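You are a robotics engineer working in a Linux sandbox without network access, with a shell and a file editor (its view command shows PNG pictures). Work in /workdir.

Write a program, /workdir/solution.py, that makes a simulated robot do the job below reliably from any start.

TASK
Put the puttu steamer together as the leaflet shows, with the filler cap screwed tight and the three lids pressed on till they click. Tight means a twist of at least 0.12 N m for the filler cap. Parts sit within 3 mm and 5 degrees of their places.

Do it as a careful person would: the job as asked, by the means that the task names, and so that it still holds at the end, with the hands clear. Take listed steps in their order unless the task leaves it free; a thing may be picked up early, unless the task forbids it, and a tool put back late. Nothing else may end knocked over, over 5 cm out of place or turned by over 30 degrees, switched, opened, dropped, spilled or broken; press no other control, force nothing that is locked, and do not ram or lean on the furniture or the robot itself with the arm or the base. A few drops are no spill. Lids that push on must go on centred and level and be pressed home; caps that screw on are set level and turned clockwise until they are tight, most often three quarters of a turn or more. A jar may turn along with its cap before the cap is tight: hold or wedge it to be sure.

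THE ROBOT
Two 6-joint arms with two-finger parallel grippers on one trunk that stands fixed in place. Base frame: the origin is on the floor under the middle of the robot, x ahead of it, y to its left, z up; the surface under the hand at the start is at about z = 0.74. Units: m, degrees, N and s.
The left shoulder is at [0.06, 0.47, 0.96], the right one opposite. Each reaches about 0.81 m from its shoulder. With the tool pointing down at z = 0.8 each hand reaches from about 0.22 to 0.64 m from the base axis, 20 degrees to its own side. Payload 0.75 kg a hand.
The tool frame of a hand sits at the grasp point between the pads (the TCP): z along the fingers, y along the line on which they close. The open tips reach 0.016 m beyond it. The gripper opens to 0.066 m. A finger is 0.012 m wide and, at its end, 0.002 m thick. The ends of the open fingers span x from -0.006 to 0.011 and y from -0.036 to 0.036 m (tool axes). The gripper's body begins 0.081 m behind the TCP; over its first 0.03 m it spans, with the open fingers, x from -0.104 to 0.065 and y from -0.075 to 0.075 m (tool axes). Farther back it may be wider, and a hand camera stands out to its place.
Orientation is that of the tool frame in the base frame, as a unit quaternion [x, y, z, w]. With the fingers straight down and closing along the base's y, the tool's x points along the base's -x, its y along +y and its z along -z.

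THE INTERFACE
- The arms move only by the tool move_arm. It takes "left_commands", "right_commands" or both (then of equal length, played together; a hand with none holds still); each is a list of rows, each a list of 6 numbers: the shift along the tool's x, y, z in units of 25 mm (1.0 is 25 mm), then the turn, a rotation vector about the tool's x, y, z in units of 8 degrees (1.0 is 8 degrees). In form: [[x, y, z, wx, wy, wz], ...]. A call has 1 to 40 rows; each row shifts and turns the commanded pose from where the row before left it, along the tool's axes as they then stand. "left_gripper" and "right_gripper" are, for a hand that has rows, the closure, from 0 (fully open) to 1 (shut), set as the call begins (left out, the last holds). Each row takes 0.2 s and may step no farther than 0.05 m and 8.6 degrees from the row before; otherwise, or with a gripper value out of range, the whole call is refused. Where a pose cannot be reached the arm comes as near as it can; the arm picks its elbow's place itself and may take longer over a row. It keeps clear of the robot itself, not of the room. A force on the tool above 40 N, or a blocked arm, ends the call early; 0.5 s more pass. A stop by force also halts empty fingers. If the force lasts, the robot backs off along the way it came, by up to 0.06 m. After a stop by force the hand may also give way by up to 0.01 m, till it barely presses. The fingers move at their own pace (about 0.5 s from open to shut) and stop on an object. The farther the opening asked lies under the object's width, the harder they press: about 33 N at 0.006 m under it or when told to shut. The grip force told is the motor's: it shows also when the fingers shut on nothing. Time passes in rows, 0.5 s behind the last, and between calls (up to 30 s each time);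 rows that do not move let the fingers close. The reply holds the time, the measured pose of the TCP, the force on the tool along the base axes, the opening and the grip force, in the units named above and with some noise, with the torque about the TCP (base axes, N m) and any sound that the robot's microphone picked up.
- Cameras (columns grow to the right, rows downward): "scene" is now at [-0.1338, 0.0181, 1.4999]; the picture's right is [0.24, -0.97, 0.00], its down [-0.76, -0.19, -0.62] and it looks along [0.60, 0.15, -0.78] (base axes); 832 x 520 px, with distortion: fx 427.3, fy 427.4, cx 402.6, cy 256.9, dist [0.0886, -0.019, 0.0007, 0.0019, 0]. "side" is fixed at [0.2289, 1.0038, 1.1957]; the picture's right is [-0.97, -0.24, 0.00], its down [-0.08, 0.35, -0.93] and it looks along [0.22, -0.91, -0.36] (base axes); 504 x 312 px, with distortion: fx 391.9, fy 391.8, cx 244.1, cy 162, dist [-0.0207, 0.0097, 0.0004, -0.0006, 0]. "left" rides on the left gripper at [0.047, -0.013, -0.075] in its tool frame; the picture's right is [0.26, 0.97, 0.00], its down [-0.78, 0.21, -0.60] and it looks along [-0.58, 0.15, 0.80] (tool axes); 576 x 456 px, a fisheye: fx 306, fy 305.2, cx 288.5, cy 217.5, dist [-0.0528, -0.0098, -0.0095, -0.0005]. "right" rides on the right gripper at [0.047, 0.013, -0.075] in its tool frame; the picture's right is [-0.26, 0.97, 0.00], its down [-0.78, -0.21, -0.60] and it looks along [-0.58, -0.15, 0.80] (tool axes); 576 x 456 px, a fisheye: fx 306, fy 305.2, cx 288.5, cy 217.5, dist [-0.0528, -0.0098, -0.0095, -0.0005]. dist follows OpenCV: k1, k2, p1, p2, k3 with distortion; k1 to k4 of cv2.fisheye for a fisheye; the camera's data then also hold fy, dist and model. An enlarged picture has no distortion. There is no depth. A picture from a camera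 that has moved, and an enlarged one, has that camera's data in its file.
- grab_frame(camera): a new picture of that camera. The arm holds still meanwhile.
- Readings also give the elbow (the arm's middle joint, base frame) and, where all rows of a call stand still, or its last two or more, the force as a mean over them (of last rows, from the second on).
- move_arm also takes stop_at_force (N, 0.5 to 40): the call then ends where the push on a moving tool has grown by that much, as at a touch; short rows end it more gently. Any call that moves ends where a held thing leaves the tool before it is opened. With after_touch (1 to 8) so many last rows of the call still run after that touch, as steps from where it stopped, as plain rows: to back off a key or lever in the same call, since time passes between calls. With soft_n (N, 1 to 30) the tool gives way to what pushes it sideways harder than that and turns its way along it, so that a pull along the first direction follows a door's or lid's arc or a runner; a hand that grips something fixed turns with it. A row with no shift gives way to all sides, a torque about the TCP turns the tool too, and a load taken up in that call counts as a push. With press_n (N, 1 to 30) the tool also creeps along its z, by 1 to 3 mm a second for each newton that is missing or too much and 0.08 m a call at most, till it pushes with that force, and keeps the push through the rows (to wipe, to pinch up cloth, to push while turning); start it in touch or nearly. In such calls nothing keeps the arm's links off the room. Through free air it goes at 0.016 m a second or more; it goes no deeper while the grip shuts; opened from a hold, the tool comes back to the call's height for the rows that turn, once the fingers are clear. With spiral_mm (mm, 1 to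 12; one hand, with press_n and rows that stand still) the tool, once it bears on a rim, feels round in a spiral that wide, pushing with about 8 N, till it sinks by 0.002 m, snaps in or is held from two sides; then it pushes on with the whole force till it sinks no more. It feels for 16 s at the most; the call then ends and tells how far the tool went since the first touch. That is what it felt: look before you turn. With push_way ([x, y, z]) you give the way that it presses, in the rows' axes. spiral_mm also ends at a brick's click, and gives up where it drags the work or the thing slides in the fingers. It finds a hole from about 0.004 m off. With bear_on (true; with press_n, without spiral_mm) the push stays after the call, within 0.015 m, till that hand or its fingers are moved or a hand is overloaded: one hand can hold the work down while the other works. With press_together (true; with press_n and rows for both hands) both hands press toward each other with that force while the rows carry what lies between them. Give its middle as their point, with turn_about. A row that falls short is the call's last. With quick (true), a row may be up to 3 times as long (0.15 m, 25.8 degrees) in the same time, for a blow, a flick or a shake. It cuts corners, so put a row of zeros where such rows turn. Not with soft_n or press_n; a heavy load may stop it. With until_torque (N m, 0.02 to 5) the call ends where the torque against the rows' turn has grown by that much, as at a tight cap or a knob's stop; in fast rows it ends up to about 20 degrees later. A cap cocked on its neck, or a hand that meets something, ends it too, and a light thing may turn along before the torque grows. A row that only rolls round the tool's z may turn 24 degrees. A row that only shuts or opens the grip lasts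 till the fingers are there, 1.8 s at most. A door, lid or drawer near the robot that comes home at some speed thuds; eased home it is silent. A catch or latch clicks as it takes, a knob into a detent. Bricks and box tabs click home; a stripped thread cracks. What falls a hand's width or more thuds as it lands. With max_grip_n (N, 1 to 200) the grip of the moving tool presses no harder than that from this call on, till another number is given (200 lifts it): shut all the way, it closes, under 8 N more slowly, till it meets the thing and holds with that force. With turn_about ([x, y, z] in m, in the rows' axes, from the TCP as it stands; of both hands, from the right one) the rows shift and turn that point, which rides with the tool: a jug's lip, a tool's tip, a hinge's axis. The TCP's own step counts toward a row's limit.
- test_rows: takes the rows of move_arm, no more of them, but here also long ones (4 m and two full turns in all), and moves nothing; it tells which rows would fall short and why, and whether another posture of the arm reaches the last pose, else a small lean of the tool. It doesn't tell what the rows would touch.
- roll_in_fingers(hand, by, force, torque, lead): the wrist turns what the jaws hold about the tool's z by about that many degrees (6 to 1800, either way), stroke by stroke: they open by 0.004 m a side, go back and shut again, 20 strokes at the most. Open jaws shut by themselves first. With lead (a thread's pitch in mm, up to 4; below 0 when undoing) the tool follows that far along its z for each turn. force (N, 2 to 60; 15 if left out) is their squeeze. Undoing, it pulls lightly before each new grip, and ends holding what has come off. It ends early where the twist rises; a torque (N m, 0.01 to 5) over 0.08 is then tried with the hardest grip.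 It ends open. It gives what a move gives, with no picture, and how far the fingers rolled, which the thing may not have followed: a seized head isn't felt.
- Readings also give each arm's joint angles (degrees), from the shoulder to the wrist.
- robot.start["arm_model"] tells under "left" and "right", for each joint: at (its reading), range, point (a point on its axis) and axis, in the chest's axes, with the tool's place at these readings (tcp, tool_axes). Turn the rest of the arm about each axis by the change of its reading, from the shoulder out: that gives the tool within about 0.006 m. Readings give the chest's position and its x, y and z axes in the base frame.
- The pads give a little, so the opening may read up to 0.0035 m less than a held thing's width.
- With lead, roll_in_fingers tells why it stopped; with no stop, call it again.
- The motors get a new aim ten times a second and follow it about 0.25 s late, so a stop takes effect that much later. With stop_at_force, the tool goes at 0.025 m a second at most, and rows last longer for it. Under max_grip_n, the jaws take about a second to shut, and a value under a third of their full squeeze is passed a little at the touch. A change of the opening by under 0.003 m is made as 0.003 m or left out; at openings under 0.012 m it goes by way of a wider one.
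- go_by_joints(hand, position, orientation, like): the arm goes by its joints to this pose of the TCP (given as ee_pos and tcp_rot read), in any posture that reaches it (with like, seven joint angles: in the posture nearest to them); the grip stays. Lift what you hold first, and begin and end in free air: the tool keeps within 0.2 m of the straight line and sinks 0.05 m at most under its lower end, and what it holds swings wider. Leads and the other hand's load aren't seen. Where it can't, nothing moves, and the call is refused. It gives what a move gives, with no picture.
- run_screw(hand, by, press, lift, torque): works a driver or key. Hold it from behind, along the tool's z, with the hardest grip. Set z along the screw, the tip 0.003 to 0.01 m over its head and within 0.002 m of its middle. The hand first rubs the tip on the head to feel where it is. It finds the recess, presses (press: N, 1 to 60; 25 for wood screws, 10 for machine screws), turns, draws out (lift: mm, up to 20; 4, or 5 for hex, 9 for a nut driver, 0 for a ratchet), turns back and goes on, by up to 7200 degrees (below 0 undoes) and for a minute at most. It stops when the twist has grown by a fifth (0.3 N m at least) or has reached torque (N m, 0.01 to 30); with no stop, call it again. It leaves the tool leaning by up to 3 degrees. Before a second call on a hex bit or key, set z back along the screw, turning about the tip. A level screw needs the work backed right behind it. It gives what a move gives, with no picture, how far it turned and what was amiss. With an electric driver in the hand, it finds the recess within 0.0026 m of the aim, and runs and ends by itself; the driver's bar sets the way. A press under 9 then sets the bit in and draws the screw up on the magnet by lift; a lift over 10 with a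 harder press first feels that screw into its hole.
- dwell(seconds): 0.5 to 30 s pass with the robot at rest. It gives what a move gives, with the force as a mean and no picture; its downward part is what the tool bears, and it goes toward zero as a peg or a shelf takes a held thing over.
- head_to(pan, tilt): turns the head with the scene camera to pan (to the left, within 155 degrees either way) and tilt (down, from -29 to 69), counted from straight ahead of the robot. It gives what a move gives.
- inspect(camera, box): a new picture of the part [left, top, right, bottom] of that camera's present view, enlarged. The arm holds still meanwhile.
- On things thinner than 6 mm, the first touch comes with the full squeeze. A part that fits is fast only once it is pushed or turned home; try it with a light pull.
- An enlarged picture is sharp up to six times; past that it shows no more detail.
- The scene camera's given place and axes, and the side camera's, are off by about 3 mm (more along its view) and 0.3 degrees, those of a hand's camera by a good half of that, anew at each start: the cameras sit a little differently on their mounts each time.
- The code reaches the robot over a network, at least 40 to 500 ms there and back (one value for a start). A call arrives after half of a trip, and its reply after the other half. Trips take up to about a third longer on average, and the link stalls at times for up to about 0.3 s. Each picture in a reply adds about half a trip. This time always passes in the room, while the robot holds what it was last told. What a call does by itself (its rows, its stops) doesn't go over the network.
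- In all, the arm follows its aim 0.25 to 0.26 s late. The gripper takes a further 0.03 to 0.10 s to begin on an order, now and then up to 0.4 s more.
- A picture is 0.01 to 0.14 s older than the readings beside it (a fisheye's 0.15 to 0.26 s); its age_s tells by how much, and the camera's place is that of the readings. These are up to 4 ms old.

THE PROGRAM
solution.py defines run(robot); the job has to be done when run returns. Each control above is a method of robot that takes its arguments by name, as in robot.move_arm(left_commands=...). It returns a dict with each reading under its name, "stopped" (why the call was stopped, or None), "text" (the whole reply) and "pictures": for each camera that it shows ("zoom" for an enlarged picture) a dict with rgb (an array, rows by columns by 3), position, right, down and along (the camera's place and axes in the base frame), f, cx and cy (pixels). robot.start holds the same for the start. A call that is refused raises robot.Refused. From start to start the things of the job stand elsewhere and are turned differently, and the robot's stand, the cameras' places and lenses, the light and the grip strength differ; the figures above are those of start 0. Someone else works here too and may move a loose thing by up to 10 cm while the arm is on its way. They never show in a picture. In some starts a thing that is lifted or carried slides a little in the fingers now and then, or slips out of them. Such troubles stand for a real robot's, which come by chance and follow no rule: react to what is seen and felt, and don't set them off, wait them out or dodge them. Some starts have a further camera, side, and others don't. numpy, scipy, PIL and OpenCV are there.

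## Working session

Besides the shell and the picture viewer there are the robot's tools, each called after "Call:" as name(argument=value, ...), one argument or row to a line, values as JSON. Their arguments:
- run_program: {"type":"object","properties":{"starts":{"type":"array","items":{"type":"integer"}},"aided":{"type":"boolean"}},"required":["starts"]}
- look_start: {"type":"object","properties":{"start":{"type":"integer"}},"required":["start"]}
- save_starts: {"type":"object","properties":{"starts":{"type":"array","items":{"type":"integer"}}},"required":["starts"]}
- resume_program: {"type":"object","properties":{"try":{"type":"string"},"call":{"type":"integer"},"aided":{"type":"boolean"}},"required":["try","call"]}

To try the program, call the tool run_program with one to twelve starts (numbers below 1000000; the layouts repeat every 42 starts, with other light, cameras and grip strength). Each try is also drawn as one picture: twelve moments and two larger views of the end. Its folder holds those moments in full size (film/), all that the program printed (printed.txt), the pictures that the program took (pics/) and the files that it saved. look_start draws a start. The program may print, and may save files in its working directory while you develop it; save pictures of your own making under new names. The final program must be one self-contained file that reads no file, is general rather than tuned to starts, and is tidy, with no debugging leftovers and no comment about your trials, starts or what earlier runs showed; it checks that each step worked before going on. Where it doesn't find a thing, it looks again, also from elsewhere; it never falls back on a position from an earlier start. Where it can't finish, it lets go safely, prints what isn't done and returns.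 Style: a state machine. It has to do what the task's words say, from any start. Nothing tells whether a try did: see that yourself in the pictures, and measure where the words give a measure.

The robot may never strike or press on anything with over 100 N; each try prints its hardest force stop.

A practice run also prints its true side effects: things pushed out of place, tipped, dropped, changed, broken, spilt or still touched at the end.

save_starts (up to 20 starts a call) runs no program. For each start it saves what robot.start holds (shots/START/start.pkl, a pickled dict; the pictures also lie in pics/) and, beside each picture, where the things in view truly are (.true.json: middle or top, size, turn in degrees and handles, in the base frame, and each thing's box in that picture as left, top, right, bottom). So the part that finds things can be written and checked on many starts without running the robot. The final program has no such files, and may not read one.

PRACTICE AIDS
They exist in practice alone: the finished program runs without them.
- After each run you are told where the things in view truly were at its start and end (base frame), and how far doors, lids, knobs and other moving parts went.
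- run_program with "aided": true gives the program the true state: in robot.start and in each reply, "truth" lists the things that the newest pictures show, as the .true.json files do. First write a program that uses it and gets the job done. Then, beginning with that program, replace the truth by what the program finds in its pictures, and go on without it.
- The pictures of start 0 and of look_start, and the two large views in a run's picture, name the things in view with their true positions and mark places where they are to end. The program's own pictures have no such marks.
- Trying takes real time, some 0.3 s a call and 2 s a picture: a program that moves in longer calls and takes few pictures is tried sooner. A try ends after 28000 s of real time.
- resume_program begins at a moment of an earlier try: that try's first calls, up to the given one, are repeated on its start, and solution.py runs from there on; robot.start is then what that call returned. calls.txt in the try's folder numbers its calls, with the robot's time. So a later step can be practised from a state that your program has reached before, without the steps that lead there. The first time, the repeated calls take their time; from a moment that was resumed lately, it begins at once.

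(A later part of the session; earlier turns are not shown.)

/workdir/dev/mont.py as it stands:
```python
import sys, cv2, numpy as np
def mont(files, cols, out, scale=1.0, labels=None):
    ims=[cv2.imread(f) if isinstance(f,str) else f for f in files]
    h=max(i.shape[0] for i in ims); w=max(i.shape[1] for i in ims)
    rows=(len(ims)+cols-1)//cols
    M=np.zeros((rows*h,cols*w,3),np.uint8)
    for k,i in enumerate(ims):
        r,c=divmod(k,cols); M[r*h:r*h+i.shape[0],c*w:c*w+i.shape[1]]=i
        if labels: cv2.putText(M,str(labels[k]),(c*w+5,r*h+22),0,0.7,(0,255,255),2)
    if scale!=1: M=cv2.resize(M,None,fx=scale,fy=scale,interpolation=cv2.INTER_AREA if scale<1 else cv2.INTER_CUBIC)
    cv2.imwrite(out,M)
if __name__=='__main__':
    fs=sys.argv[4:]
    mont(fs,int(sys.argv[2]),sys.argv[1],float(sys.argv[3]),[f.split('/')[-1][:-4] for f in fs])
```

```bash
cd /workdir && cp -r src tmp/src_026
python3 dev/rings.py $(cd runs; ls -d 026*) 2>&1 | cut -c1-150; grep -H " tamp \| dip " runs/026*/log.txt | grep -v state | sed 's/runs.026_start//; s/.log.txt//' | cut -c1-110
```

```text
51 124 tilt  0.6 high dir -100 foot near/side/z   0.4  -0.7  -2.7 tilt near/side  3.8  0.1 tip r 21.3 z  1.1 floor  2.4 F [ 5.7 -4.2  0.4]
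51 142 tilt 22.0 high dir -131 foot near/side/z   0.7  -0.5  -3.5 tilt near/side  3.9 -0.0 tip r 21.7 z  0.2 floor  2.2 F [ 5.6 -4.7  0.6]
51 182 tilt  0.1 high dir  174 foot near/side/z   0.4   0.8  -3.2 tilt near/side  3.9 -0.1 tip r 21.5 z -0.1 floor  1.7 F [ 7.  -5.9  0.7]
52 164 tilt  0.3 high dir   52 foot near/side/z   0.3  -1.1  -3.4 tilt near/side  4.0 -0.1 tip r 20.8 z  1.0 floor  3.0 F [-3.1  2.6 -2.4]
52 182 tilt  0.6 high dir  107 foot near/side/z   0.9   0.5  -4.8 tilt near/side  4.1 -0.6 tip r 21.4 z  0.9 floor  4.3 F [ 5.6 -4.8 -0.4]
52 198 tilt 19.8 high dir -177 foot near/side/z   0.8   0.6  -3.5 tilt near/side  3.7 -0.0 tip r 21.6 z -0.2 floor  2.0 F [ 4.7 -4.5  1.6]
53 127 tilt  0.6 high dir -136 foot near/side/z   0.9  -0.1  -3.1 tilt near/side  3.9 -0.2 tip r 21.7 z  1.1 floor  2.7 F [ 7.6 -4.6  0.5]
53 143 tilt  0.3 high dir  114 foot near/side/z   0.8   0.1  -3.7 tilt near/side  4.0 -0.3 tip r 21.6 z  1.0 floor  3.3 F [ 0.3 -0.9 -2. ]
53 160 tilt 17.5 high dir  -37 foot near/side/z  -0.7   1.2  -3.7 tilt near/side  3.8 -0.1 tip r 20.3 z  1.6 floor  3.9 F [ 0.   0.5 -1.2]
53 193 tilt  0.1 high dir  175 foot near/side/z  -0.6  -1.1  -3.9 tilt near/side  3.8  0.3 tip r 20.2 z  0.8 floor  3.2 F [ 1.7 -1.4 -1.2]
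54 121 tilt  0.3 high dir -170 foot near/side/z  -0.8   0.4  -2.8 tilt near/side  4.1 -0.1 tip r 20.0 z  1.4 floor  2.7 F [ 7.5 -3.5  0.6]
54 138 tilt  0.3 high dir   74 foot near/side/z   0.8   0.2  -5.4 tilt near/side  3.9 -0.4 tip r 21.7 z  0.0 floor  4.0 F [ 4.1 -2.8 -0.4]
54 156 tilt  0.5 high dir -112 foot near/side/z  -0.2  -0.3  -3.2 tilt near/side  3.6  0.1 tip r 20.9 z  1.6 floor  3.5 F [-0.7  1.  -0.7]
55 124 tilt  0.5 high dir -108 foot near/side/z   1.2  -0.2  -4.5 tilt near/side  4.2  0.3 tip r 22.2 z  0.1 floor  3.1 F [ 5.8 -3.7  0.3]
55 141 tilt  0.2 high dir  118 foot near/side/z  -0.5   1.0  -3.1 tilt near/side  4.2 -0.2 tip r 20.3 z  1.1 floor  2.6 F [ 1.1 -1.5 -0.2]
55 158 tilt  0.4 high dir -121 foot near/side/z   0.4   1.2  -2.5 tilt near/side  4.1 -0.2 tip r 21.4 z  0.9 floor  1.9 F [ 2.1 -1.7  0. ]
56 124 tilt 26.6 high dir  -13 foot near/side/z   1.0  -0.3  -2.8 tilt near/side  3.9  0.3 tip r 21.9 z  0.4 floor  1.7 F [ 2.3 -1.3 -0.9]
56 159 tilt  0.5 high dir -151 foot near/side/z   0.7  -0.6  -3.7 tilt near/side  4.0  0.1 tip r 21.6 z  0.6 floor  2.8 F [ 7.  -5.4  1.2]
56 175 tilt 22.0 high dir  -70 foot near/side/z   0.1   1.1  -2.7 tilt near/side  4.0 -0.3 tip r 20.9 z  1.4 floor  2.7 F [ 4.1 -2.1  0.2]
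57 145 tilt  0.3 high dir -162 foot near/side/z   0.7   0.7  -4.7 tilt near/side  3.8 -0.4 tip r 21.7 z -0.2 floor  3.2 F [ 2.1 -1.6  0.5]
57 164 tilt 25.0 high dir   21 foot near/side/z  -2.8  -1.3  -1.6 tilt near/side  3.3  0.4 tip r 18.0 z  3.1 floor  3.5 F [ 5.1 -2.1 -0.2]
57 206 tilt 24.7 high dir  174 foot near/side/z   1.2  -1.4  -2.5 tilt near/side  3.4  0.2 tip r 22.5 z -2.2 floor -0.8 F [ 4.3 -2.8  4.2]
58 117 tilt  0.3 high dir  114 foot near/side/z   0.9   0.8  -3.6 tilt near/side  3.8 -0.1 tip r 21.9 z -0.5 floor  1.7 F [-6.9  4.7 -1.3]
58 135 tilt 26.6 high dir   18 foot near/side/z   1.0  -0.0  -2.8 tilt near/side  4.0  0.1 tip r 22.2 z  0.1 floor  1.5 F [-4.   2.1 -0.9]
58 168 tilt  0.7 high dir  -93 foot near/side/z  -0.3  -0.1  -4.0 tilt near/side  3.9  0.1 tip r 20.2 z  3.0 floor  5.3 F [-3.9  1.3 -1.4]
58 197 tilt 14.4 high dir  -69 foot near/side/z   0.4  -0.5  -3.0 tilt near/side  3.7  0.1 tip r 21.3 z  0.6 floor  2.3 F [ 1.3 -1.8 -1.7]
59 136 tilt  0.3 high dir   -8 foot near/side/z   0.5   0.7  -3.2 tilt near/side  3.9  0.2 tip r 21.3 z  0.9 floor  2.6 F [-4.2  3.4 -1.3]
59 152 tilt  0.5 high dir -120 foot near/side/z   1.1   0.3  -2.8 tilt near/side  3.9  0.1 tip r 22.0 z  2.9 floor  4.3 F [-0.7 -0.1 -1.8]
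59 170 tilt  0.5 high dir  -94 foot near/side/z   0.3   0.3  -3.2 tilt near/side  3.8 -0.1 tip r 21.1 z  1.6 floor  3.4 F [ 1.3 -0.8 -0.7]
61 120 tilt 13.8 high dir  -10 foot near/side/z  -1.1  -0.1  -2.8 tilt near/side  3.9 -0.1 tip r 19.9 z  1.3 floor  2.7 F [-7.3  4.8 -2. ]
61 144 tilt  0.3 high dir  134 foot near/side/z   0.3   0.4  -3.0 tilt near/side  3.9 -0.1 tip r 21.1 z  1.4 floor  3.0 F [ 1.3 -1.9  0.1]
61 161 tilt 21.4 high dir  -35 foot near/side/z  -1.1   1.5  -2.6 tilt near/side  3.8 -0.4 tip r 19.9 z  1.7 floor  2.9 F [ 2.9 -1.4  0.3]
51: 188  387.1 tamp 27.9318 [ 0.5  -0.07  1.69] [ 4.  -1.6  3.3]
52: 177  335.6 dip [ 0.61  0.4  -0.16] [-5.8  6.2 -1. ]
52: 178  337.9 dip [ 0.8   0.61 -4.84] [ 5.6 -4.8 -0.4]
52: 203  391.5 tamp 24.1555 [-0.39 -0.23 -0.58] [ 3.1 -2.7  0. ]
53: 156  313.5 dip [ 0.95 -0.99 -3.67] [ 0.   0.5 -1.2]
53: 164  328.5 tamp 24.7042 [ 0.2  -0.61 -0.51] [ 5.4 -2.3 -1.2]
53: 172  344.8 tamp 24.0962 [1.85 1.19 1.06] [ 3.3 -2.6  0.6]
55: 137  261.9 dip [-0.49  1.05 -3.08] [ 1.1 -1.5 -0.2]
55: 154  297.0 dip [ 0.6   1.18 -2.5 ] [ 2.1 -1.7  0. ]
56: 130  276.6 tamp 23.3 [ 0.72  3.02 -1.59] [-1.2  1.4 -0.8]
56: 139  295.7 tamp 23.3 [ 0.3   1.27 -3.01] [ 3.4 -0.6 -1.1]
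57: 158  310.4 dip [-1.06  2.51 -1.64] [ 4.1 -2.4  0. ]
57: 159  312.7 dip [-1.07  2.85 -1.85] [-0.2 -0.8  0.4]
57: 160  315.0 dip [-0.85  3.04 -1.56] [ 5.1 -2.1 -0.2]
57: 170  333.8 tamp 23.3 [ 1.07 -0.57  1.88] [ 3.9 -3.1  0.6]
57: 201  394.1 dip [ 1.32  0.54 -1.87] [0.3 0.1 0.4]
57: 202  396.4 dip [ 1.75  0.32 -2.51] [ 4.3 -2.8  4.2]
57: 211  415.1 tamp 23.3 [-1.2  -1.43 -0.96] [-0.9 -0.5 -1.8]
58: 131  237.3 dip [-0.36 -0.92 -2.82] [-4.   2.1 -0.9]
58: 140  254.6 tamp 23.3 [ 0.28 -0.32  0.88] [-2.7  0.4 -1.8]
58: 148  272.7 tamp 23.3 [ 0.28 -2.33  3.48] [-2.6  1.4 -0.8]
58: 202  377.1 tamp 24.9762 [-0.74  1.47  0.54] [-1.3  0.6 -1.3]
59: 132  284.9 dip [ 0.47 -0.73 -3.18] [-4.2  3.4 -1.3]
61: 124  268.5 tamp 25.7323 [-0.72  0.57 -3.7 ] [ 6.8 -4.9  0. ]
61: 166  365.9 tamp 23.5741 [-0.55  0.52 -0.16] [-1.   1.5  0. ]
```

```bash
cd /workdir && python3 -c "import mujoco" 2>&1 | tail -1; for r in runs/026*; do grep -h "grasp ring\| seen \|state hook" $r/log.txt | awk '/grasp ring/{split($0,a,/[][]/); split(a[2],g," "); gz=g[3]; gap=$5; on=1} /seen/&&on{n=split($0,a,/[][]/); split(a[6],h," "); printf "(%.1f %.1f %.1f|%.0f) ", gz, h[3], gap*1000, h[4]; on=0}'; echo; done; grep -v "confirm\|followed\|settle\|pose ring" runs/026_start51/log.txt | awk '$1>=138 && $1<=200' | cut -c1-170 | grep -v "state \(carry\|align\|enter\|lower\|release\|grasp\)\|hook" | head -50
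```

```text
(-0.3 -0.4 4.9|0) (-0.3 -0.7 5.1|0) (-0.2 -1.3 4.9|0) 
(0.0 -0.0 5.4|0) (0.9 -0.1 5.1|1) (-0.5 -0.1 5.4|-0) 
(0.3 -0.6 5.3|-0) (-0.1 0.3 5.3|0) (0.4 0.2 4.9|1) (0.5 0.4 4.9|-2) 
(0.0 -0.4 5.3|0) (0.9 -0.0 5.3|0) (0.5 -0.5 5.1|1) 
(0.6 -0.6 5.0|0) (0.1 -0.6 5.0|0) (-0.4 -1.0 5.0|1) 
(-0.3 -1.0 4.8|0) (0.1 -0.4 5.0|1) (0.4 -1.0 5.0|1) 
(0.3 -0.1 4.9|0) (0.5 -0.3 4.7|1) (0.2 -4.8 4.9|2) 
(-0.3 -1.1 5.3|0) (-0.3 -1.7 5.3|1) (0.9 3.3 5.3|-4) (-0.2 -0.6 5.3|0) 
(0.3 -0.4 5.3|-0) (0.7 0.7 5.0|0) (0.9 -0.7 5.3|0) 
(-0.0 -0.3 5.1|0) (0.4 -0.8 5.3|1) (0.1 -0.5 4.8|1) 
 140  286.1 state check [('ring', 1)] left cpu 29 wall 1210
 142  286.1 look False 0 0.90/953 ring 0.72/162 plate 0.97/336 | 0.90/1556 ring 0.53/170 plate 0.92/569 u 6.8 low:
 142  286.1 look False 1 0.91/947 ring 0.71/161 plate 0.97/336 | 0.90/1556 ring 0.50/163 plate 0.92/575 u 3.9 low:
 142  286.1 look False 3 0.94/947 ring 0.81/145 plate 0.97/354 | 0.91/1548 ring 0.50/143 plate 0.92/585 u 2.5 low:
 142  286.1 TROUBLE the ring is not seen in its place
 142  286.1 state recover [('ring', 1)] left cpu 37 wall 1224
 144  298.2 state review [('ring', 1)] left cpu 37 wall 1253
 146  302.1 look True 0 0.88/1607 plate 0.91/581 u 6.4 low:ring 0.34/184
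 153  302.1 look False 0 0.89/1842 ring 0.32/182 u 1.4 low:ring 0.32/182
 153  302.1 look False 1 0.91/1844 ring 0.50/175 u 2.4 low:ring 0.50/175
 153  302.1 look False 3 0.91/1839 ring 0.41/163 u 1.8 low:ring 0.41/163
 153  302.1 lost ring [0.46 0.13 0.85] 0.4719 275
 153  302.1 state choose [('ring', 1)] left cpu 43 wall 1299
 153  302.1 plans [(2.0, 'left', array([0.34, 0.29, 0.75]), 0)]
 153  302.1 state approach [('ring', 1)] left cpu 44 wall 1300
 155  314.4 look False 0 0.02/181 ring 0.02/181 u 0.3 low:ring 0.02/181
 155  314.4 look False 1 0.05/181 ring 0.05/181 u 0.3 low:ring 0.05/181
 155  314.4 look False 3 0.05/167 ring 0.05/167 u 0.8 low:ring 0.05/167
 155  314.4 TROUBLE the ring is not where it was
 155  314.4 state recover [('ring', 1)] left cpu 45 wall 1324
 157  318.8 state review [('ring', 1)] left cpu 45 wall 1333
 159  322.2 look True 0 0.91/1482 plate 0.92/622 u 0.7 low:ring 0.00/63
 166  322.2 look False 0 0.68/699 ring 0.00/199 u 1.5 low:ring 0.00/199
 166  322.2 look False 1 0.68/699 ring 0.00/199 u 1.5 low:ring 0.00/199
 166  322.2 look False 3 0.68/699 ring 0.00/199 u 1.5 low:ring 0.00/199
 166  322.2 lost ring [0.34 0.29 0.75] 0.0381 291
 166  322.2 state choose [('ring', 1)] left cpu 48 wall 1370
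 166  322.2 plans [(1.5, 'left', array([0.35, 0.39, 0.75]), 0)]
 166  322.2 state approach [('ring', 1)] left cpu 49 wall 1370
 168  331.6 look True 0 0.88/185 ring 0.88/178 u 1.0 low:
 170  336.3 grasp ring 0.0049 [-0.08  0.68 -0.16  0.15 -0.05 -0.15]
 171  338.8 way 1.4361 [-40.41  57.2   42.11   4.18  80.89  62.86] 0.0204
 174  345.5 look True 0 0.87/708 ring 0.90/160 plate 0.92/253 | 0.95/1443 ring 0.94/190 plate 0.93/532 u 2.2 low:
 174  345.5 seen [-0.7  -0.23 38.8 ] [ 0.5   1.8  40.24] 0.6299 [ 2.12  0.33 -1.31  0.45 -0.01  0.  ]
 180  360.9 state check [('ring', 1)] left cpu 51 wall 1500
 182  360.9 look False 0 0.79/883 ring 0.47/131 plate 0.80/293 | 0.88/1468 ring 0.40/156 plate 0.94/560 u 8.8 low:pot 0.23/64,ring 0.43/287
 182  360.9 look True 1 0.89/921 ring 0.84/162 plate 0.92/304 | 0.95/1469 ring 0.89/184 plate 0.94/548 u 5.1 low:
 182  360.9 CHECK ring [-0.29  0.22  6.21] 0.1171
 182  360.9 TROUBLE the ring doesn't sit in its place
 182  360.9 state choose [('ring', 1)] left cpu 54 wall 1509
 182  360.9 state tamp [('ring', 1)] left cpu 63 wall 1518
 184  375.2 look True 0 0.91/900 ring 0.86/143 plate 0.93/348 u 1.5 low:
 188  387.1 tamp 27.9318 [ 0.5  -0.07  1.69] [ 4.  -1.6  3.3]
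 190  391.2 state check [('ring', 1)] left cpu 63 wall 1596
 192  391.2 look False 0 0.87/1143 ring 0.56/155 plate 0.92/355 | 0.93/1109 ring 0.65/152 plate 0.96/385 u 1.8 low:
 192  391.2 look False 1 0.88/1142 ring 0.61/154 plate 0.92/356 | 0.93/1112 ring 0.67/153 plate 0.96/385 u 2.0 low:
 192  391.2 look False 3 0.90/1147 ring 0.70/153 plate 0.92/354 | 0.93/1115 ring 0.65/157 plate 0.96/383 u 2.2 low:
 192  391.2 TROUBLE the ring is not seen in its place
 192  391.2 state recover [('ring', 1)] left cpu 67 wall 1609
 194  399.6 state review [('ring', 1)] left cpu 67 wall 1630
```

```bash
cd /workdir && grep "pose ring" runs/026_start51/log.txt | awk '$1==142{printf "%s/%s ", $5,$6}'; echo; grep -v "confirm\|followed\|settle\|pose ring" runs/026_start56/log.txt | awk '$1>=173 && $1<=186' | cut -c1-170; python3 dev/mont.py tmp/m.png 3 0.9 runs/026_start51/ov/0142_0d.jpg runs/026_start51/ov/0142_1d.jpg runs/026_start51/ov/0153_0b.jpg runs/026_start56/ov/0175_0d.jpg runs/026_start56/ov/0175_1d.jpg runs/026_start57/ov/0164_1a.jpg
```

```text
0.476/294 0.517/360 0.46/372 0.4923/355 0.4743/352 0.4925/339 0.3452/347 0.3/352 0.3516/319 0.375/306 0.4206/313 0.306/324 0.3789/333 0.5733/302 0.297/325 0.5411/289 0.5609/322 0.553/337 0.5236/377 
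 173  378.1 state check [('ring', 2)] left cpu 38 wall 1563
 175  378.1 look False 0 0.84/615 ring 0.56/167 plate 0.96/264 | 0.81/1489 ring 0.27/220 plate 0.90/566 u 6.9 low:ring 0.40/387
 175  378.1 look False 1 0.92/593 ring 0.84/153 plate 0.96/255 | 0.85/1513 ring 0.46/218 plate 0.90/593 u 3.5 low:
 175  378.1 look False 3 0.93/615 ring 0.84/151 plate 0.96/255 | 0.85/1501 ring 0.47/216 plate 0.90/592 u 2.2 low:
 175  378.1 TROUBLE the ring is not seen in its place
 175  378.1 state recover [('ring', 2)] left cpu 44 wall 1577
 177  389.1 state review [('ring', 2)] left cpu 44 wall 1599
 179  392.9 look True 0 0.81/1716 plate 0.92/718 u 7.1 low:ring 0.31/283
 186  392.9 look False 0 0.79/1493 ring 0.31/283 u 1.1 low:ring 0.31/283
 186  392.9 look False 1 0.79/1492 ring 0.32/283 u 1.2 low:ring 0.32/283
 186  392.9 look False 3 0.80/1486 ring 0.35/283 u 1.2 low:ring 0.35/283
 186  392.9 lost ring [0.47 0.23 0.85] 0.4529 492
 186  392.9 state choose [('ring', 2)] left cpu 50 wall 1648
 186  392.9 TROUBLE no ring is to be seen
 186  392.9 state recover [('ring', 2)] left cpu 50 wall 1648
 186  392.9 state review [('ring', 2)] left cpu 50 wall 1648
```

View /workdir/tmp/m.png

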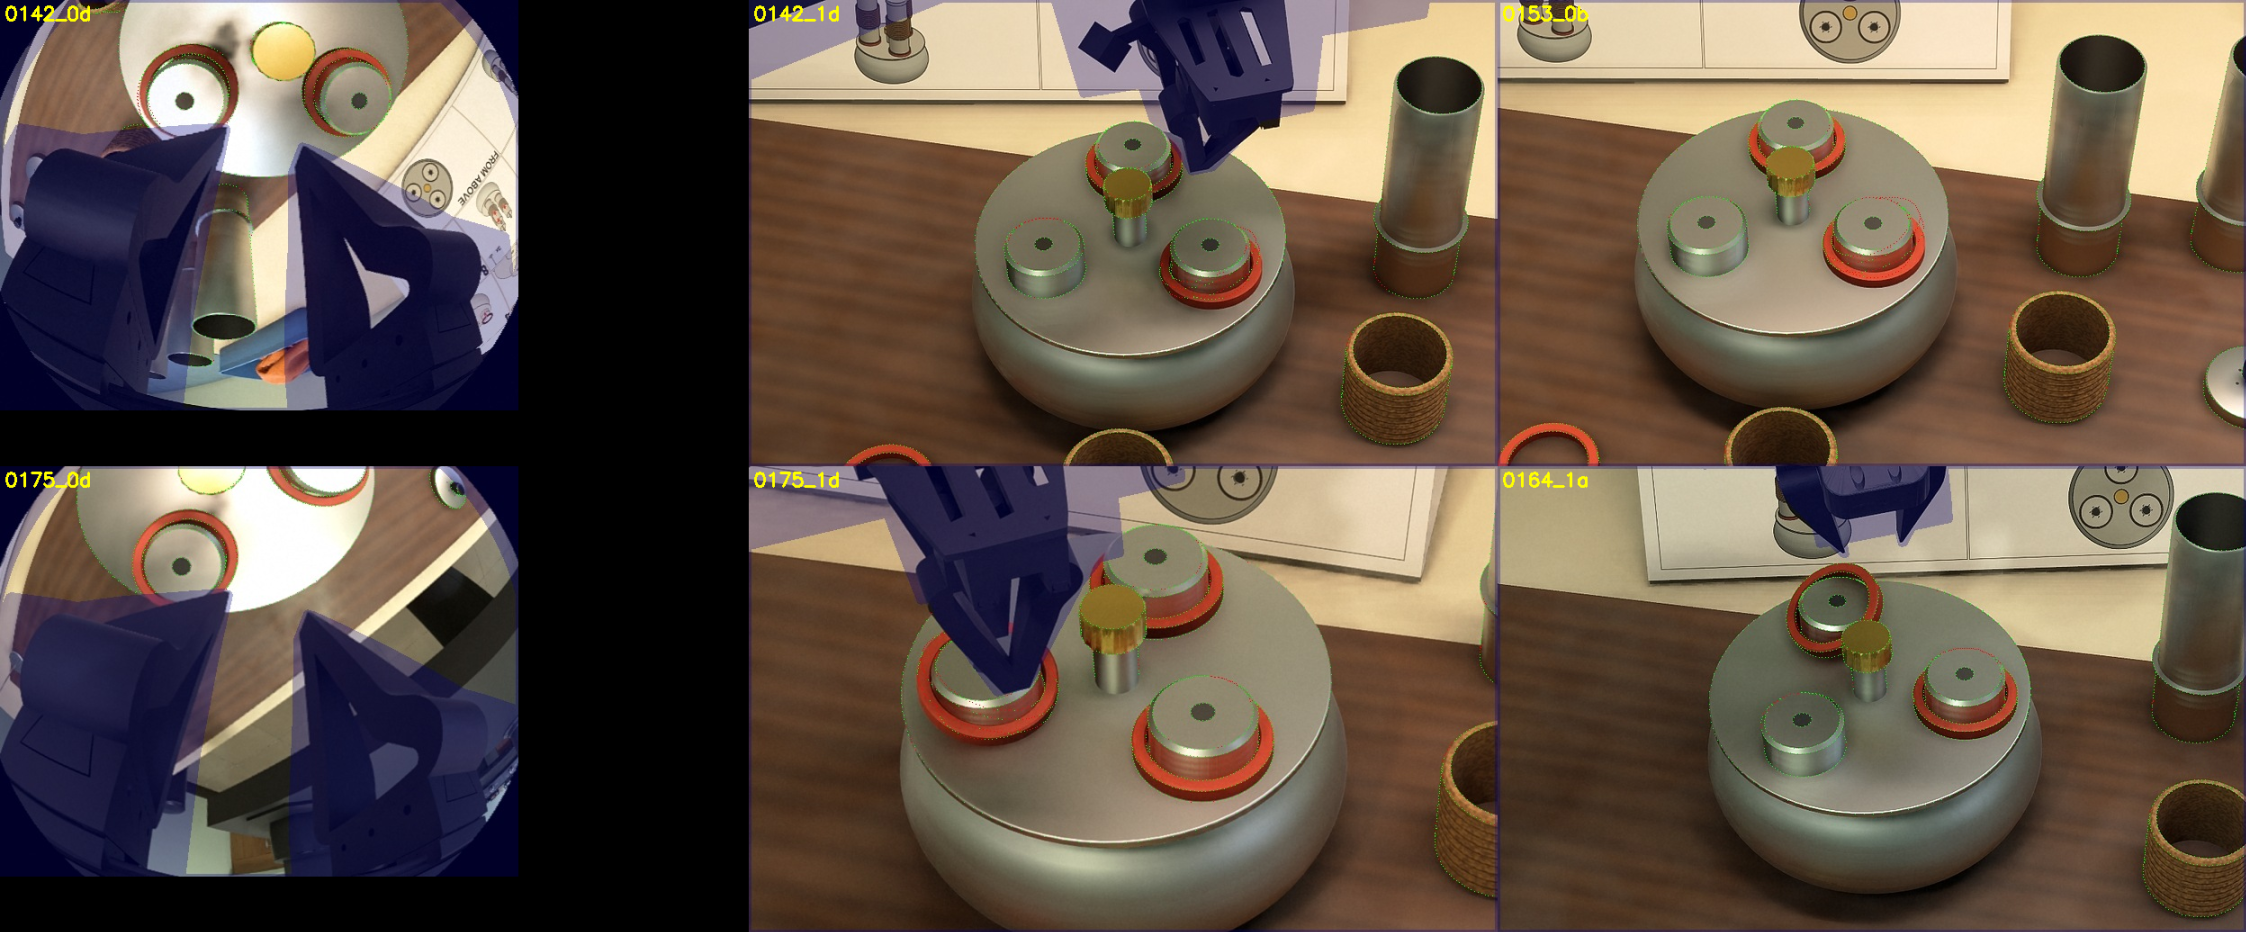

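```bash
cd /workdir; ls; wc -l src/*
```

```text
dev
pics
runs
shots
solution.py
src
src_old
start0
tmp
  168 src/10_math.py
  133 src/20_parts.py
  207 src/30_vision.py
  272 src/40_arm.py
  243 src/50_scene.py
  234 src/60_plan.py
  604 src/70_job.py
 1861 total
```

```bash
cd /workdir; cat src/10_math.py src/20_parts.py
```

```text
import itertools
from collections import Counter, namedtuple

import cv2
import numpy as np
from scipy.ndimage import minimum_filter1d
from scipy.sparse.csgraph import dijkstra
from scipy.spatial.transform import Rotation

MM = 0.001
UP = np.array([0.0, 0.0, 1.0])


class Trouble(Exception):
    """A step didn't work out; remedy is the state to go on with, if one is known."""

    def __init__(self, what, remedy=None):
        super().__init__(what)
        self.remedy = remedy


# ---------------------------------------------------------------- rigid motions (4 x 4 matrices)

def norm(v):
    return np.linalg.norm(v, axis=-1)


def unit(v):
    return v / np.maximum(norm(v), 1e-12)[..., None]


def heading(angle):
    return np.stack([np.cos(angle), np.sin(angle), 0 * angle], -1)


def turn(rotvec):
    return cv2.Rodrigues(np.asarray(rotvec, float))[0]


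def rotvec(rot):
    return Rotation.from_matrix(rot).as_rotvec()


def spin(axis, angle):
    """Rotations about the x, y or z axis (0, 1 or 2)."""
    i, j = (axis + 1) % 3, (axis + 2) % 3
    out = np.zeros(np.shape(angle) + (3, 3))
    out[..., axis, axis] = 1
    out[..., i, i] = out[..., j, j] = np.cos(angle)
    out[..., j, i] = np.sin(angle)
    out[..., i, j] = -np.sin(angle)
    return out


def pose(pos=(0, 0, 0), rot=np.eye(3)):
    out = np.zeros(np.broadcast_shapes(np.shape(pos)[:-1], np.shape(rot)[:-2]) + (4, 4))
    out[..., :3, :3], out[..., :3, 3], out[..., 3, 3] = rot, pos, 1
    return out


def inverse(T):
    return pose(-T[:3, :3].T @ T[:3, 3], T[:3, :3].T)


def apply(T, points):
    if T.ndim > 2:
        return points @ np.swapaxes(T[:, :3, :3], 1, 2) + T[:, None, :3, 3]
    return np.asarray(points) @ T[:3, :3].T + T[:3, 3]


def shifted(T, by):
    return pose(T[..., :3, 3] + by, T[..., :3, :3])


def padded(points, margin):
    return (points[:, None] + margin * np.vstack([np.eye(3), -np.eye(3)])).reshape(-1, 3)


def twist_between(A, B):
    """The shift and the turn, in the outer axes, that take A onto B."""
    return np.r_[B[:3, 3] - A[:3, 3], rotvec(B[:3, :3] @ A[:3, :3].T)]


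def carried(twists, lever):
    """Twists (in columns), told about a point that lies by lever from where they were told."""
    return np.vstack([twists[:3] + np.cross(twists[3:], lever, axis=0), twists[3:]])


def swing(a, b):
    """The shortest rotation that takes the direction a to b."""
    axis = np.cross(a, b)
    return turn(unit(axis) * np.arctan2(norm(axis), a @ b))


def angle_between(a, b):
    return np.degrees(np.arctan2(norm(np.cross(a, b)), a @ b))


def wrapped(angle):
    return (angle + np.pi) % (2 * np.pi) - np.pi


def spread(shift, tilt):
    """Covariance of a twist from deviations in mm and degrees (each one number, or three)."""
    return np.diag(np.r_[np.ones(3) * shift * MM, np.radians(np.ones(3) * tilt)] ** 2 + 1e-16)


# ---------------------------------------------------------------- where things are, and how unsure that is

class Belief:
    """Corrections to the places of all things, with one covariance over all of them."""

    def __init__(self):
        self.x, self.cov = np.zeros(0), np.zeros((0, 0))

    def slot(self, size):
        self.x, self.cov = np.pad(self.x, (0, size)), np.pad(self.cov, (0, size))
        return slice(len(self.x) - size, len(self.x))


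class Frame:
    """A thing that rides on its parent (None: on the floor), at a place that pictures may correct."""

    def __init__(self, belief):
        self.belief, self.slot = belief, belief.slot(6)
        self.parent = self.local = self.slack = None

    def put(self, parent, T, cov):
        """It is now at T, give or take cov (in its own axes) against the parent."""
        self.parent, self.local, self.slack = parent, inverse(parent.T) @ T if parent else T, cov
        self.belief.x[self.slot] = self.belief.cov[self.slot] = self.belief.cov[:, self.slot] = 0
        self.loosen(cov)

    def loosen(self, cov):
        self.belief.cov[self.slot, self.slot] += cov

    @property
    def T(self):
        error = self.belief.x[self.slot]
        local = self.local @ pose(error[:3], turn(error[3:]))
        return self.parent.T @ local if self.parent else local

    @property
    def pos(self):
        return self.T[:3, 3]

    @property
    def axis(self):
        return self.T[:3, 2]

    @property
    def yaw(self):
        return np.arctan2(self.T[1, 0], self.T[0, 0])

    def slope(self):
        """How it moves with each number of the belief (6 rows)."""
        if self.parent:
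            out = carried(self.parent.slope(), self.pos - self.parent.pos)
            rot = self.parent.T[:3, :3] @ self.local[:3, :3]
        else:
            out, rot = np.zeros((6, len(self.belief.x))), self.local[:3, :3]
        out[:, self.slot] += np.kron(np.eye(2), rot)
        return out

    def slope_against(self, other):
        return self.slope() - carried(other.slope(), self.pos - other.pos)


# ---------------------------------------------------------------- the parts (mm, from the middle of each foot)

NOZZLES, NOZZLE_TOP = 52 * heading(np.radians([0.0, 120.0, 240.0])), 30.4


def rim(r, z, at=(0, 0, 0), weight=1.0):
    """A circular edge."""
    return ("rim", r, z, z, np.array(at, float), weight)


def wall(r, low, high, at=(0, 0, 0), weight=1.0):
    """The two sides of a cylinder, as seen from the eye."""
    return ("wall", r, low, high, np.array(at, float), weight)


def solid(inner, outer, low, high, at=(0, 0, 0)):
    """A hollow cylinder that hides what is behind it and that the hands must not hit."""
    return (at[0], at[1], inner, outer, low, high)


EDGES = {
    "pot": [rim(85, 85), rim(72.6, 84.6)],
    "plate": [rim(86.9, 9.9), wall(9, 12, 35), rim(9, 36.5, weight=0.5)]
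    + [edge for at in NOZZLES for edge in
       (rim(4.65, 30.5, at, 2.0), rim(19.5, 30.4, at, 0.6), rim(21.5, 28.4, at, 0.6), rim(21.5, 10.3, at, 0.4))],
    "cap": [rim(12.5, 14), wall(12.9, 1, 13), rim(12.9, 0.5, weight=0.5)],
    "ring": [rim(28, 7), rim(22.3, 6.9), rim(27.9, 0.3, weight=0.6)],
    "tube": [rim(23.4, 150, weight=1.5), wall(25, 48, 148), wall(25, 2, 42, weight=0.5), rim(28.2, 44.7, weight=0.7),
             rim(25, 0, weight=0.4)],
    "sleeve": [rim(26, 49.8, weight=1.5), rim(29.6, 48), wall(29.8, 3, 47), rim(29.8, 2.2, weight=0.6)],
    "sieve": [rim(21, 2.4, weight=1.5), wall(1.3, 10, 105, weight=0.7), wall(5.4, 111, 122), rim(5.4, 110.2),
              rim(4.2, 124.3, weight=0.5)],
    "lid": [rim(27, 8.6), rim(27.5, 0, weight=0.5), wall(7.9, 18, 24), rim(7.9, 17), rim(7.2, 25.2, weight=0.7)],
}
SOLIDS = {
    "pot": [solid(73, 85, 83, 85), solid(84, 93, 28, 58), solid(72, 84, 10, 72), solid(0, 62, 0, 10)],
    "plate": [solid(0, 87, 7, 10), solid(0, 9, 10, 36.5), solid(0, 5.7, 36, 44.6)]
    + [solid(0, 21.5, 10, 28.5, at) for at in NOZZLES] + [solid(0, 19.5, 28, 30.4, at) for at in NOZZLES],
    "cap": [solid(0, 12.8, 0, 14)],
    "ring": [solid(22.3, 28, 0, 7)],
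    "tube": [solid(23.2, 25, 0, 150), solid(23.2, 28.2, 42.5, 45)],
    "sleeve": [solid(26, 29.8, 0, 49)],
    "sieve": [solid(0, 21, 0, 2.5), solid(0, 1.5, 2, 110), solid(0, 5.4, 110, 124)],
    "lid": [solid(0, 27.4, 0, 8.6), solid(0, 5, 8, 17), solid(0, 7.8, 17, 25)],
}
HEIGHT = {kind: max(body[5] for body in bodies) for kind, bodies in SOLIDS.items()}
RADIUS = {kind: max(body[3] for body in bodies) for kind, bodies in SOLIDS.items()}
SKIN = {kind: np.vstack([(x, y, z) + outer * heading(np.linspace(0, 2 * np.pi, 4 + int(outer / 2), endpoint=False))
                         for x, y, _, outer, low, high in bodies
                         for z in np.linspace(low, high, 2 + int((high - low) / 15))]) * MM
        for kind, bodies in SOLIDS.items()}
COUNT = {"pot": 1, "plate": 1, "cap": 1, "ring": 3, "tube": 3, "sleeve": 3, "sieve": 3, "lid": 3}


class Part(Frame):
    """One part of the steamer."""

    def __init__(self, belief, kind):
        super().__init__(belief)
        self.kind = kind

    def at(self, height):
        """The point on its axis at that height in mm."""
        return apply(self.T, UP * height * MM)

    @property
    def stack(self):
        """Itself and the parts that bear it."""
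        return [self] + (self.parent.stack if isinstance(self.parent, Part) else [])

    @property
    def middle(self):
        return self.at(HEIGHT[self.kind] / 2)

    @property
    def extent(self):
        return np.hypot(RADIUS[self.kind], HEIGHT[self.kind] / 2) * MM

    @property
    def skin(self):
        return apply(self.T, SKIN[self.kind])

    @property
    def top(self):
        return self.skin[:, 2].max()

    def outline(self, eye, step):
        """Points on its edges, some step mm apart, with their directions and weights."""
        T = self.T
        eye = apply(inverse(T), eye) / MM
        points, ways, weights = [], [], []
        for shape, r, low, high, at, weight in EDGES[self.kind]:
            if shape == "rim":
                out = heading(np.linspace(0, 2 * np.pi, int(np.clip(2 * np.pi * r / step, 12, 120)), endpoint=False))
                z, way = np.full(len(out), low), np.cross(UP, out)
            else:
                dx, dy = (eye - at)[:2]
                if np.hypot(dx, dy) < 1.3 * r:
                    continue
                n = int(np.clip((high - low) / step, 3, 30))
                out = heading(np.arctan2(dy, dx) + np.arccos(r / np.hypot(dx, dy)) * np.repeat([1, -1], n))
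                z, way = np.tile(np.linspace(low, high, n), 2), np.tile(UP, (2 * n, 1))
            points.append(at + r * out + z[:, None] * UP)
            ways.append(way)
            weights.append(np.full(len(z), weight))
        return apply(T, np.vstack(points) * MM), np.vstack(ways) @ T[:3, :3].T, np.hstack(weights)

    def hides(self, points, eye):
        """Which of the points it hides from the eye."""
        back = inverse(self.T)
        p = apply(back, points) / MM
        ray = apply(back, eye) / MM - p + 1e-9
        hidden = np.zeros(len(p), bool)
        for x, y, inner, outer, low, high in SOLIDS[self.kind]:
            ends = np.clip([(low + 0.7 - p[:, 2]) / ray[:, 2], (high - 0.7 - p[:, 2]) / ray[:, 2]], 0, 1)
            first, last = ends.min(0), ends.max(0)
            q, d = p[:, :2] - (x, y), ray[:, :2]
            nearest = np.clip(-(q * d).sum(1) / (d * d).sum(1), first, last)
            near, one, other = (norm(q + t[:, None] * d) for t in (nearest, first, last))
            hidden |= (last > first) & (near < outer - 0.6) & (np.maximum(one, other) > inner + 0.6)
        return hidden

    def distance(self, points):
        """How far each point is from it (m)."""
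        p = apply(inverse(self.T), points) / MM
        gaps = []
        for x, y, inner, outer, low, high in SOLIDS[self.kind]:
            r, z = np.hypot(p[..., 0] - x, p[..., 1] - y), p[..., 2]
            across, along = np.maximum(inner - r, r - outer), np.maximum(low - z, z - high)
            gaps.append(np.hypot(np.maximum(across, 0), np.maximum(along, 0)) + np.minimum(np.maximum(across, along), 0))
        return np.min(gaps, 0) * MM
```

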